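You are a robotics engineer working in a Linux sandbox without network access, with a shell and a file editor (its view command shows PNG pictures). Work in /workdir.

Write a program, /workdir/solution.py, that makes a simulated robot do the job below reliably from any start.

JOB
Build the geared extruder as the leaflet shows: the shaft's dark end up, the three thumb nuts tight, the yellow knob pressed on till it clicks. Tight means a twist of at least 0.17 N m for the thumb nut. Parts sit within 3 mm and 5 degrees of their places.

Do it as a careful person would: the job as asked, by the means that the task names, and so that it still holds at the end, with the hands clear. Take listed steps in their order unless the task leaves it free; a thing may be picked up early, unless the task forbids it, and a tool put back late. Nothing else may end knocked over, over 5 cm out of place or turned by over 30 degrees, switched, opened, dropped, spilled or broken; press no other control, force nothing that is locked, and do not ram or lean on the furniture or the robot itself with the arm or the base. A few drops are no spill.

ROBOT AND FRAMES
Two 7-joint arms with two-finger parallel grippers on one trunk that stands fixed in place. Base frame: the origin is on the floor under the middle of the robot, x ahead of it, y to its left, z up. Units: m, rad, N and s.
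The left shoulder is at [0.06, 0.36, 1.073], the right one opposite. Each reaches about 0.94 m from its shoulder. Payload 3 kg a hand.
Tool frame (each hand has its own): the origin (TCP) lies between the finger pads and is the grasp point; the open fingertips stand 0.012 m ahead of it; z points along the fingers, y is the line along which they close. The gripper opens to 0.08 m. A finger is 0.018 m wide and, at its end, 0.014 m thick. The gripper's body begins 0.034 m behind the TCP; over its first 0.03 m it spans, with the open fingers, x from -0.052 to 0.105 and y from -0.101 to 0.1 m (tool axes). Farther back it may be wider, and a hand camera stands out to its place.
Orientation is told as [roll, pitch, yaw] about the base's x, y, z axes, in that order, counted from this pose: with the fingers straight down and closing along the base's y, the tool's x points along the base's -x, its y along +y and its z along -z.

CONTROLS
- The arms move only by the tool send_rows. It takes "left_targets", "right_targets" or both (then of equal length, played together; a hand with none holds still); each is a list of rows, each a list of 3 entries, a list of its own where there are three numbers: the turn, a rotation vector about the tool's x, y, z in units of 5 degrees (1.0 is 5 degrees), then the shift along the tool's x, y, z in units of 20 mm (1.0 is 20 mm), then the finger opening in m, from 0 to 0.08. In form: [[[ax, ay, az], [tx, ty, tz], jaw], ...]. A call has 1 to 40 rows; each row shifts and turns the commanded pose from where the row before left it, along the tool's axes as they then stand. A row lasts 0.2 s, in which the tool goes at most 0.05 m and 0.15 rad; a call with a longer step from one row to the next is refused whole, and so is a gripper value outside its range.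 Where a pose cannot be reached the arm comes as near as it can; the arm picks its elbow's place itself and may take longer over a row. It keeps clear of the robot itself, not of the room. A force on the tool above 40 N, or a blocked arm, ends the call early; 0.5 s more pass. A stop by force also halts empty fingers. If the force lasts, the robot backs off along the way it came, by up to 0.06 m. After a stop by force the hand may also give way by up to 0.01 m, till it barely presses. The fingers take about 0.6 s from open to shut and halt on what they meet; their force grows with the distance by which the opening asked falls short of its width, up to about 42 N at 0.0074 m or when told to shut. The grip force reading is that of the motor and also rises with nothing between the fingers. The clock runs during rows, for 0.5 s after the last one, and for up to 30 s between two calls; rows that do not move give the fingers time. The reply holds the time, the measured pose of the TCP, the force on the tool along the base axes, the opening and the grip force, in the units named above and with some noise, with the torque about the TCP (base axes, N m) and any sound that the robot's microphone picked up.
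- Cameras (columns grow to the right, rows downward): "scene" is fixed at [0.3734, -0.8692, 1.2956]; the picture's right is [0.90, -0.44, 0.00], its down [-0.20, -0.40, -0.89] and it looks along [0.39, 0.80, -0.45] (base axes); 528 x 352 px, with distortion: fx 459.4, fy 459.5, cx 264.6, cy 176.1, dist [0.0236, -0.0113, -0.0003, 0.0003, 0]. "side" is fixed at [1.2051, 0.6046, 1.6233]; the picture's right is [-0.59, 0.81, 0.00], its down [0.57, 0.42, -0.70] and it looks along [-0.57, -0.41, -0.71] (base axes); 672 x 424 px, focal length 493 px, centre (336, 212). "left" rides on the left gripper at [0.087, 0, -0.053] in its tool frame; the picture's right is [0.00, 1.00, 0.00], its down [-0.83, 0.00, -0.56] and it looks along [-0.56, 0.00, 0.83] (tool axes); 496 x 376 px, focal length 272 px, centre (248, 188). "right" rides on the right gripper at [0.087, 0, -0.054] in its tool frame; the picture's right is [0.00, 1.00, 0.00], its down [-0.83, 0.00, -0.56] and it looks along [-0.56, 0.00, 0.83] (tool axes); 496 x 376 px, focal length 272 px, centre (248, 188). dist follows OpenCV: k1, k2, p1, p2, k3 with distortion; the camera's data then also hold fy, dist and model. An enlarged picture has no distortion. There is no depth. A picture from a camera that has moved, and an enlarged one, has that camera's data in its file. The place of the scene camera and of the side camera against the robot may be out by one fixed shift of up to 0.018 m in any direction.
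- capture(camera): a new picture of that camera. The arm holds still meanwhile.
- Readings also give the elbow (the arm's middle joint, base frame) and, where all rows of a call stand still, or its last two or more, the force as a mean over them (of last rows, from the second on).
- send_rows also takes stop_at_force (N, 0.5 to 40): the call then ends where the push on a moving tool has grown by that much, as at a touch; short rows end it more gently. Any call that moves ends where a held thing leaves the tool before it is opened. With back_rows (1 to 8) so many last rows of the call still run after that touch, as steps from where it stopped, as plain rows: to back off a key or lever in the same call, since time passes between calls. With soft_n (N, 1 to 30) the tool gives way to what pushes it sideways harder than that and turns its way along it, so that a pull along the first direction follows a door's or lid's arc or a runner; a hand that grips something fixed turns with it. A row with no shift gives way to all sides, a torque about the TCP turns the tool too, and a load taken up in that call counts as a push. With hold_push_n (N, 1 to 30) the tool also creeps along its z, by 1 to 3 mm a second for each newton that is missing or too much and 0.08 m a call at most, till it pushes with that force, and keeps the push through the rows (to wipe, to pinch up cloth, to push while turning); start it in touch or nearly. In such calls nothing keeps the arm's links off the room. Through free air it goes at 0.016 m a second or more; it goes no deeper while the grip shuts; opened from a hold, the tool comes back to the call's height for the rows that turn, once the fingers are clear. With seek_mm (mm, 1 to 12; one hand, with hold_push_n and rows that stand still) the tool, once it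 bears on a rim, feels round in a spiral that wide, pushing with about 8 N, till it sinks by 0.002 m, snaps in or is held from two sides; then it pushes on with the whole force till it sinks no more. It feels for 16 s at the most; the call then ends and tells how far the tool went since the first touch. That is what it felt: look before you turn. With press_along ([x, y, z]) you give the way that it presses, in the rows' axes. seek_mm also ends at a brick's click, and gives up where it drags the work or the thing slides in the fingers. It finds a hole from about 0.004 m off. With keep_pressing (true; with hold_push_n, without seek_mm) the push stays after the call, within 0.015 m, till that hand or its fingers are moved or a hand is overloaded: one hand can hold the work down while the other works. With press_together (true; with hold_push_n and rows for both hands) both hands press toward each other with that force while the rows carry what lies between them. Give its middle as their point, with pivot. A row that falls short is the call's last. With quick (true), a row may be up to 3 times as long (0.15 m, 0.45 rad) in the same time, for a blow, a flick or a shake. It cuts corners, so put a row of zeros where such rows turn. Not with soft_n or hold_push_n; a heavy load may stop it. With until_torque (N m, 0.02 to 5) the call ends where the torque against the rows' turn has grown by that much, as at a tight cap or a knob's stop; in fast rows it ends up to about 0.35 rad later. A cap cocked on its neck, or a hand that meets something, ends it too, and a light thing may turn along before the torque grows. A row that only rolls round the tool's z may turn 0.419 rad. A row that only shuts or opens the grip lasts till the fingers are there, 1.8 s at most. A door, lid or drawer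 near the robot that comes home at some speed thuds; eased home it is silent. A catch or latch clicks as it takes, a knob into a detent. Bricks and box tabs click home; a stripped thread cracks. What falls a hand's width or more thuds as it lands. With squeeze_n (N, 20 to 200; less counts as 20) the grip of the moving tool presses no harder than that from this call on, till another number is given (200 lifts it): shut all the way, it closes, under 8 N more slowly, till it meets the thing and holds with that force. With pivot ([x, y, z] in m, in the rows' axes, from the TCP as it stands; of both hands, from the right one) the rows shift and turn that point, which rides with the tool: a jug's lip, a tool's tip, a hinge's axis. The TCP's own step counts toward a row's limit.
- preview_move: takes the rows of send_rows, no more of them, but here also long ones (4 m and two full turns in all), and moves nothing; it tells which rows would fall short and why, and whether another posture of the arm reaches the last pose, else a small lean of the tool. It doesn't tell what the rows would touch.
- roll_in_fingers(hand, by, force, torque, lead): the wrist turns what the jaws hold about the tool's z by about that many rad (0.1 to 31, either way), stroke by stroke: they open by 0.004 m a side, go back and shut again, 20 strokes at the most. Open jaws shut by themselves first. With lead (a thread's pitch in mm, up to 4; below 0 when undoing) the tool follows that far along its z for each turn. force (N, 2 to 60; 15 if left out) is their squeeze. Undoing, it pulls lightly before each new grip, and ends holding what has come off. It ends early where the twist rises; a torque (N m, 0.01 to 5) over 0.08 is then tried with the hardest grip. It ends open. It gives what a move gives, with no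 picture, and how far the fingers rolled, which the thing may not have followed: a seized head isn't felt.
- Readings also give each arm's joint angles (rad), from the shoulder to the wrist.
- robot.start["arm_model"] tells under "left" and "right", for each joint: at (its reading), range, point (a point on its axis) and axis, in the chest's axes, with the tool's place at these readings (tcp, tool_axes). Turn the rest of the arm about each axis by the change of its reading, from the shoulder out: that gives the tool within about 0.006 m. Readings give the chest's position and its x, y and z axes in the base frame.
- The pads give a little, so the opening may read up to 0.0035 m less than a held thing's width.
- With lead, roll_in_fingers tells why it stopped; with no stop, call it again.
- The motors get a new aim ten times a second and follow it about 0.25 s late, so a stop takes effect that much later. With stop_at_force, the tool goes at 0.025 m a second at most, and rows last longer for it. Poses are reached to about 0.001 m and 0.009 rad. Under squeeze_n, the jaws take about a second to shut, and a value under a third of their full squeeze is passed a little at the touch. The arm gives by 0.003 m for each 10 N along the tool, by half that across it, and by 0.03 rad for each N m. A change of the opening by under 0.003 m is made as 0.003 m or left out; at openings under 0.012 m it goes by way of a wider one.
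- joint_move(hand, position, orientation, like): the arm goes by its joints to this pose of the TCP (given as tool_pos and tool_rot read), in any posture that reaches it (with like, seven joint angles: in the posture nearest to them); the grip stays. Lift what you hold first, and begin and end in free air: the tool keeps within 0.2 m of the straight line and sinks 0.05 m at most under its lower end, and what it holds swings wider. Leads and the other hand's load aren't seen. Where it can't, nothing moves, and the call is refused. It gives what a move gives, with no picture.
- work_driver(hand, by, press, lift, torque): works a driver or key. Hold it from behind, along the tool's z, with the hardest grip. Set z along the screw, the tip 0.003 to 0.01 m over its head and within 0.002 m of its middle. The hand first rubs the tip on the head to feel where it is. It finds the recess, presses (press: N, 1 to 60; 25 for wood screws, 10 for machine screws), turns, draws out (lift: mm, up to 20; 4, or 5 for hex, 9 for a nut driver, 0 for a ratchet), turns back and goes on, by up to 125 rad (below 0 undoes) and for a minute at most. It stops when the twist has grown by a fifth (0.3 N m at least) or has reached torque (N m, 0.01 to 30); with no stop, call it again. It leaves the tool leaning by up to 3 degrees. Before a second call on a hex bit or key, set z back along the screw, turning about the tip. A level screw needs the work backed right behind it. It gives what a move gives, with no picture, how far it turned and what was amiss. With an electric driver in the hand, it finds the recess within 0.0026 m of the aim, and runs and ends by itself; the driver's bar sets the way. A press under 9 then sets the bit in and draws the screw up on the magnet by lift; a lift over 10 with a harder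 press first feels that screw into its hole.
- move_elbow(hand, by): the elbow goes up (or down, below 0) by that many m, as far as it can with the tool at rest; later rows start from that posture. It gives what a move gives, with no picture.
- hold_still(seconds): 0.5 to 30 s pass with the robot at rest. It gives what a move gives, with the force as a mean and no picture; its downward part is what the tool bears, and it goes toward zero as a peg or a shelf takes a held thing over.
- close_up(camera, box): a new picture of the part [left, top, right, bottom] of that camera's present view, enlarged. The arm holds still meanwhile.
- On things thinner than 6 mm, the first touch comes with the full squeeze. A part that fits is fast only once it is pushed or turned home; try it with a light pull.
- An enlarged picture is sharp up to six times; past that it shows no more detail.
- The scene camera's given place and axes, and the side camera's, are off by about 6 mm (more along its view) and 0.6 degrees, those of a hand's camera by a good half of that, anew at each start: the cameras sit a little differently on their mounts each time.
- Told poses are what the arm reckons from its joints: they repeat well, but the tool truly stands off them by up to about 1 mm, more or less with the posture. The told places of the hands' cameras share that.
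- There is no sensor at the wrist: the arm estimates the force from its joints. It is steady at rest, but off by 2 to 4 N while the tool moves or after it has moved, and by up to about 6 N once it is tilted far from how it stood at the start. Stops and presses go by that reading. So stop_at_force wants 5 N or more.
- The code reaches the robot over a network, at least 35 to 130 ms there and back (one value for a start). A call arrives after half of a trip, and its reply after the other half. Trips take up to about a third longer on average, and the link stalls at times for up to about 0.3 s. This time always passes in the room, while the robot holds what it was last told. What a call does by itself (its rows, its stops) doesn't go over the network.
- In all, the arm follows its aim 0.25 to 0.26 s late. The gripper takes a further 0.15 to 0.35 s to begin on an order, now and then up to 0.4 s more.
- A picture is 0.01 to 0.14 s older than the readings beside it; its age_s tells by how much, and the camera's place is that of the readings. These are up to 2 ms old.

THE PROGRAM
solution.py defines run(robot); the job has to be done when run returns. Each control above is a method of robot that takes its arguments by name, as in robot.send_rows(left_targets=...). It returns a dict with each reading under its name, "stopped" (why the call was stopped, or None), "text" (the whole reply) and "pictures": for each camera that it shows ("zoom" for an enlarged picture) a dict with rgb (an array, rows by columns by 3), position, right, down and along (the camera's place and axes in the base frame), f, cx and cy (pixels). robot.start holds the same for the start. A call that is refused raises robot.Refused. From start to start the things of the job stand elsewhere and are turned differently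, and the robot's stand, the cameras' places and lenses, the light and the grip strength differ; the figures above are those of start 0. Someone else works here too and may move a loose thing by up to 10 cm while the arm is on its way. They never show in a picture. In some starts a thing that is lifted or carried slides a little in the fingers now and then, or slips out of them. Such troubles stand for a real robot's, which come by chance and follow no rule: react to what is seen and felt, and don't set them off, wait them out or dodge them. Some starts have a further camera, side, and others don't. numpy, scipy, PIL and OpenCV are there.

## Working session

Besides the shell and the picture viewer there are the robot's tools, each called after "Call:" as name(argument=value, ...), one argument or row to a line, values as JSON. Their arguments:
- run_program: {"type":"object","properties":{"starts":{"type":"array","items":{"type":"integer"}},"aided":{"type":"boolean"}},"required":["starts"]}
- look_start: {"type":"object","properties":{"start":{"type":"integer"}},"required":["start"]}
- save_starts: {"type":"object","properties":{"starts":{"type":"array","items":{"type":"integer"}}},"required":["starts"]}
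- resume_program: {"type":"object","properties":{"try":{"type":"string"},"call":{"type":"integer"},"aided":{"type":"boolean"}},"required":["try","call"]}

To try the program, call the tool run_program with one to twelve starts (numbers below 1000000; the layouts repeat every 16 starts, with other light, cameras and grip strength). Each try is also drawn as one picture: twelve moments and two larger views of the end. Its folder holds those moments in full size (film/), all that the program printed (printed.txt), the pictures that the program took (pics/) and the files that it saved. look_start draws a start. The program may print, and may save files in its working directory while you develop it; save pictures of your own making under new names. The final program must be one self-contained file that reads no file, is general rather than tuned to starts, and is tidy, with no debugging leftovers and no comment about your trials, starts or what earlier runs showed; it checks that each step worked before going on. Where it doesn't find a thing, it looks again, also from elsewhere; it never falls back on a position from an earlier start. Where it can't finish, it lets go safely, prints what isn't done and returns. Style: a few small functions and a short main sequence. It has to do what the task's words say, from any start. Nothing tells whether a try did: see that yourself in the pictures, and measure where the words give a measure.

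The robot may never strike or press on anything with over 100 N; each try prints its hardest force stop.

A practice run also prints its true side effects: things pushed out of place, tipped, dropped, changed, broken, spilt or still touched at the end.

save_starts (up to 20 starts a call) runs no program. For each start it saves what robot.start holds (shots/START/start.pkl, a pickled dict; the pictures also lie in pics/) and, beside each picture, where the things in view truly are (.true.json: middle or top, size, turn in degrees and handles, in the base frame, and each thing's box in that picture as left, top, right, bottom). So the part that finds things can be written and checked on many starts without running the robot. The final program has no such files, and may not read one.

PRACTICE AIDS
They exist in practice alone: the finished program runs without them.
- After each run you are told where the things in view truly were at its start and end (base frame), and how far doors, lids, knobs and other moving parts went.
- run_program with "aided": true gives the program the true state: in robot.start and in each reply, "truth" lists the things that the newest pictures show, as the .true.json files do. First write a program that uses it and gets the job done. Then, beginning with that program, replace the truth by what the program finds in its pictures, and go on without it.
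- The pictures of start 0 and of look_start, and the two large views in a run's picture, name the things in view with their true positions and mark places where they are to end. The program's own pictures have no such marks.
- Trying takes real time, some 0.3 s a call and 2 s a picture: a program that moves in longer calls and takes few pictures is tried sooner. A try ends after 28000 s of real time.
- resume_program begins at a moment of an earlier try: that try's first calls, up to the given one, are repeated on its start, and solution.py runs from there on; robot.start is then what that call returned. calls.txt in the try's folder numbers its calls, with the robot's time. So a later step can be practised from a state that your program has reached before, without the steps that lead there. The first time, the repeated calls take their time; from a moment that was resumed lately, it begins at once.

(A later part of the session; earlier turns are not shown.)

Call:
resume_program(
  try="040_start104",
  call=570,
  aided=true,
)

```text
start 104: the program ran to its end; ended at 1107 s after 217 calls; force stops 0; side effects: none; picture: runs/050_start104/film.png
truly, at the start (base frame, m): sealed bearing middle [0.745, 0.025, 0.758], turned -90.0 degrees; sealed bearing middle [0.745, 0.085, 0.758], turned -90.0 degrees; sealed bearing middle [0.745, 0.145, 0.758], turned -90.0 degrees; drive shaft middle [0.745, 0.205, 0.78], turned -90.0 degrees; large gear middle [0.82, 0.11, 0.763], turned -90.0 degrees; pinion middle [0.765, -0.013, 0.758], turned -134.0 degrees; brass drive roller middle [0.661, 0.215, 0.745], turned 50.0 degrees; nylon sleeve middle [0.855, 0.195, 0.759], turned -90.0 degrees; idler bridge middle [0.785, -0.22, 0.767], turned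 -90.0 degrees; long spacer middle [0.724, -0.062, 0.767], turned -96.0 degrees; bearing cover middle [0.835, -0.324, 0.763], turned -90.0 degrees; thumb nut middle [0.781, -0.49, 0.747], turned 74.0 degrees; thumb nut middle [0.693, -0.382, 0.756], turned -107.0 degrees; thumb nut middle [0.653, -0.434, 0.747], turned -63.0 degrees; feed knob middle [0.699, -0.335, 0.757], turned -25.0 degrees
truly, at the end (base frame, m): sealed bearing middle [0.794, -0.133, 0.821], turned -166.0 degrees; sealed bearing middle [0.795, -0.114, 0.841], turned 180.0 degrees; drive shaft middle [0.795, -0.114, 0.823], turned -50.0 degrees; large gear middle [0.795, -0.114, 0.807], turned -175.0 degrees; pinion middle [0.796, -0.079, 0.808], turned -56.0 degrees; brass drive roller middle [0.795, -0.114, 0.82], turned 10.0 degrees; idler bridge middle [0.794, -0.131, 0.816], turned -91.0 degrees; long spacer middle [0.796, -0.052, 0.816], turned -38.0 degrees; bearing cover middle [0.795, -0.095, 0.839], turned -91.0 degrees; thumb nut middle [0.781, -0.49, 0.747], turned 74.0 degrees; thumb nut middle [0.822, -0.139, 0.851], turned 151.0 degrees; thumb nut middle [0.653, -0.434, 0.747], turned -63.0 degrees; feed knob middle [0.699, -0.335, 0.757], turned -25.0 degrees; extruder base middle [0.795, -0.095, 0.8], turned -91.0 degrees; extruder kit board middle [0.805, -0.105, 0.752], turned -90.0 degrees; extruder leaflet middle [1.072, -0.137, 0.873], turned -85.0 degrees
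```

```bash
cd /workdir; cp sol_045.py solution.py; cat runs/050_start104/log.txt | cut -c1-200
```

```text
{'name': 'thumb nut', 'centre': [0.823, -0.139, 0.851], 'size': [0.024, 0.023, 0.014], 'yaw': 151.0, 'tilt': 0, 'foot_top_z': [0.844, 0.858]}
open, tightening way [-0.07  0.02 -0.04 -0.22 -0.11 -0.03 -0.1  -0.06 -0.14 -0.21 -0.2  -0.02
 -0.12 -0.19 -0.03 -0.16 -0.04 -0.03]
grip 23.1
-104 -0.22 153 | -101 -0.20 154 | -98 -0.15 154 | -95 -0.28 154 | -92 -0.22 154 | -89 -0.23 154
-86 -0.27 154 | -83 -0.28 155 | -80 -0.38 157 | -77 -0.45 159 | -74 -0.29 163 | -71 -0.39 166
-68 -0.29 169 | -65 -0.41 172 | -62 -0.32 175 | -59 -0.18 178 | -56 -0.14 -179 | -53 -0.13 -176
-50 -0.08 -173 | -47 0.00 -170 | -44 -0.16 -167 | -41 -0.14 -164 | -38 -0.06 -161 | -35 -0.07 -158
-32 -0.11 -155 | -29 -0.16 -152 | -26 -0.19 -149 | -23 -0.18 -146 | -20 -0.17 -143 | -17 -0.19 -140
-20 -0.19 -143 | -23 -0.22 -145 | -26 -0.17 -149 | -29 -0.24 -151 | -32 -0.12 -155 | -35 -0.23 -157
-38 -0.19 -160 | -41 -0.18 -163 | -44 -0.21 -166 | -47 -0.08 -169 | -50 -0.04 -172 | -53 -0.08 -175
-56 -0.06 -178 | -59 0.01 179 | -62 0.01 176 | -65 0.03 174 | -68 0.09 171 | -71 0.05 169
-74 0.13 166 | -77 0.06 164 | -80 0.11 161 | -83 0.09 159 | -86 0.19 156 | -89 0.29 154
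-92 0.23 154 | -95 0.16 154 | -98 0.21 153 | -101 0.13 153 | -104 0.04 153 | -107 0.01 153
-110 -0.02 153 | -113 0.03 153 | -116 0.03 153 | -119 -0.05 153 | -122 0.07 153 | -125 0.18 153
-128 0.18 153 | -131 0.19 152 | -134 0.13 152 | -137 0.06 152 | -140 0.03 152 | -143 0.04 152
-146 0.05 152 | -149 0.01 152 | -152 -0.05 152 | -155 -0.11 152 | -158 -0.04 152 | -161 -0.04 152
-164 0.18 151 | -167 0.03 151 | -170 0.22 151 | -173 0.16 151 | -176 0.07 151 | -179 -0.10 151

open [-0.18 -0.28 -0.2  -0.22 -0.24 -0.2  -0.14 -0.17]
open, undoing way [-0.25 -0.26 -0.13 -0.27 -0.16 -0.03 -0.08 -0.02 -0.04 -0.18 -0.18 -0.13
 -0.18 -0.17 -0.25 -0.24 -0.17 -0.18 -0.17]
```

```bash
cd /workdir; cmp solution.py runs/045_start155/solution.py && echo "solution.py is the file of run 045"; grep -n "^import\|^from" solution.py; python3 - <<'EOF'
import glob,json,numpy as np,cv2
from PIL import Image
ims=[]
for s in range(144,156):
    run='/workdir/runs/045_start%d'%s
    n=max(int(l.split()[0]) for l in open(run+'/calls.txt') if l.strip().endswith('close_up'))
    im=np.clip(np.array(Image.open(run+'/pics/%03d_zoom.png'%n).convert('RGB').resize((400,300)))*1.3,0,255).astype('u1')[::-1,::-1].copy()
    cv2.putText(im,str(s),(4,18),0,.6,(0,0,0),4); cv2.putText(im,str(s),(4,18),0,.6,(255,255,255),1); ims.append(im)
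Image.fromarray(np.vstack([np.hstack(ims[k:k+4]) for k in (0,4,8)])).save('/workdir/pics/ends_045.png')
EOF
cat runs/045_start*/printed.txt | sed 's/in row [0-9]* ([a-z]* hand)//' | cut -c1-70 | sort | uniq -c
```

```text
solution.py is the file of run 045
9:from collections import namedtuple
10:from contextlib import suppress
11:from copy import copy
12:from functools import cache, partial
13:from itertools import chain, islice, product, zip_longest
15:import cv2
16:import numpy as np
17:from numpy.linalg import inv, norm
18:from scipy.ndimage import gaussian_filter, maximum_filter
19:from scipy.optimize import least_squares
20:from scipy.spatial.transform import Rotation
      2 The bearing: it is not in the fingers.
      3 The bearing: stopped : the held thing left the tool; the commanded pos
      1 The brass roller: it is not in the fingers.
     12 The extruder is built.
      1 The large gear: it is not in the fingers.
      1 The thumb nut: it does not come to stand upright.
      1 The thumb nut: it is not in its place.
      2 The thumb nut: it is not in the fingers.
      2 The thumb nut: stopped : the held thing left the tool; the commanded p
      1 The thumb nut: the arm does not get there.Traceback (most recent call last):
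  File "<stdin>", line 7, in <module>
    fp = builtins.open(filename, "rb")
FileNotFoundError: [Errno 2] No such file or directory: '/workdir/runs/045_start144/pics/876_zoom.png'
```

View /workdir/pics/ends_045.png

```text
The path /workdir/pics/ends_045.png does not exist. Please provide a valid path.
```

```bash
cd /workdir; ls runs/045_start144/pics | sort -n | tail -14 | tr '\n' ' '; python3 - <<'EOF'
import glob,json,numpy as np,cv2
from PIL import Image
ims=[]
for s in range(144,156):
    run='/workdir/runs/045_start%d'%s
    p=max(glob.glob(run+'/pics/*_zoom.png'),key=lambda p:int(p.split('/')[-1].split('_')[0]))
    im=np.clip(np.array(Image.open(p).convert('RGB').resize((400,300)))*1.3,0,255).astype('u1')[::-1,::-1].copy()
    cv2.putText(im,str(s),(4,18),0,.6,(0,0,0),4); cv2.putText(im,str(s),(4,18),0,.6,(255,255,255),1); ims.append(im)
Image.fromarray(np.vstack([np.hstack(ims[k:k+4]) for k in (0,4,8)])).save('/workdir/pics/ends_045.png')
EOF
```

```text
906_zoom.json 906_zoom.png 908_zoom.json 908_zoom.png 914_zoom.json 914_zoom.png 916_zoom.json 916_zoom.png 917_zoom.json 917_zoom.png 927_zoom.json 927_zoom.png 929_zoom.json 929_zoom.png 
```

View /workdir/pics/ends_045.png

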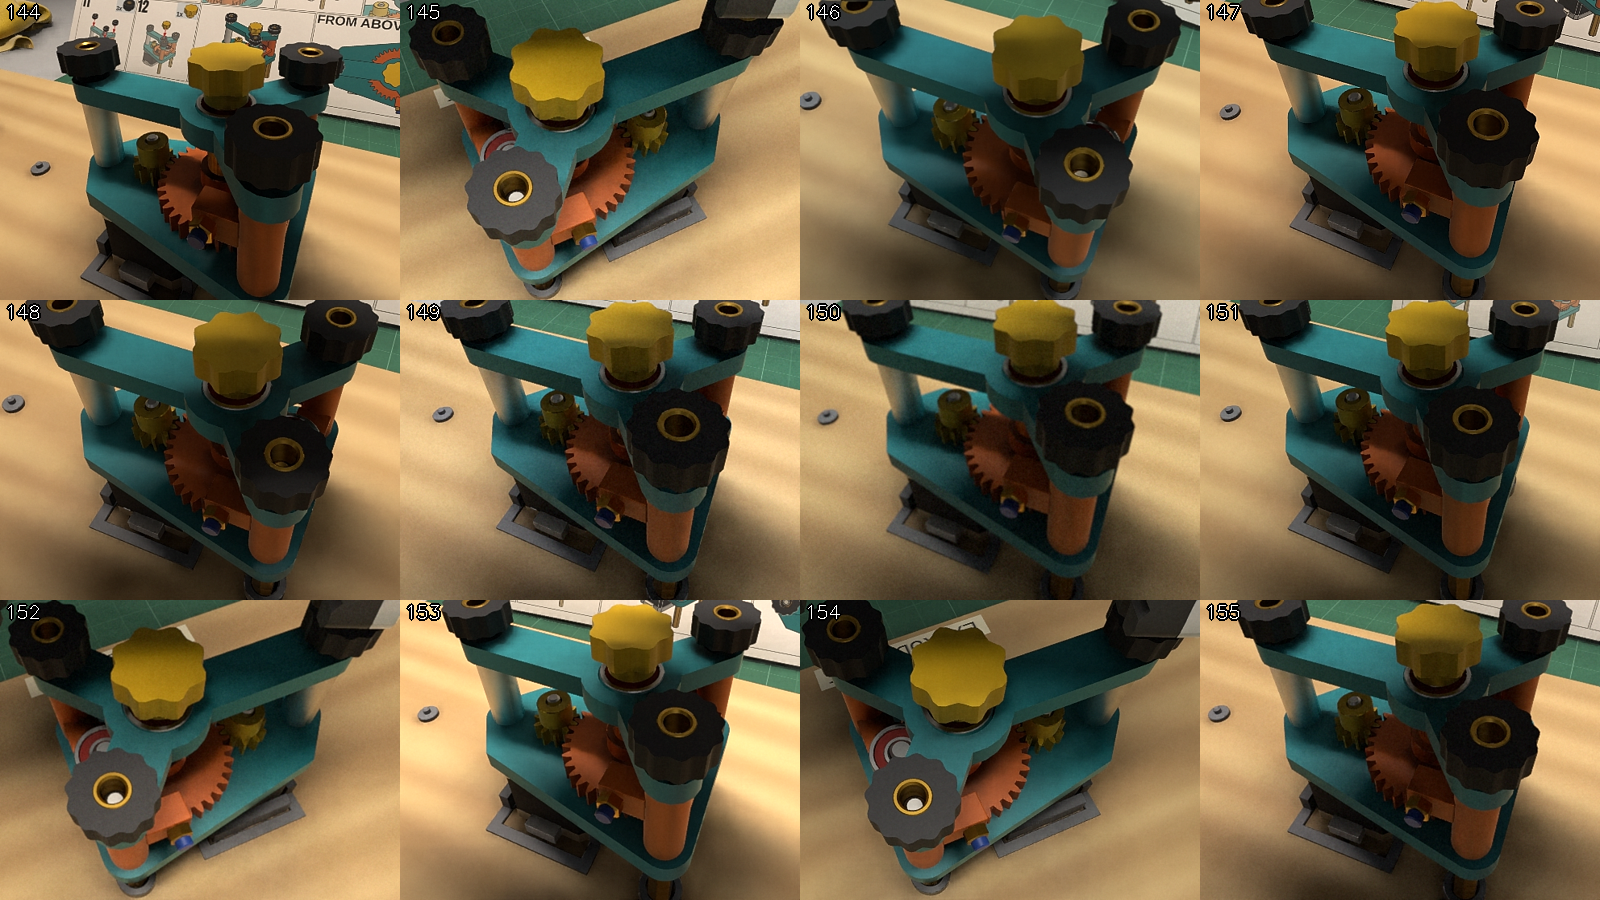

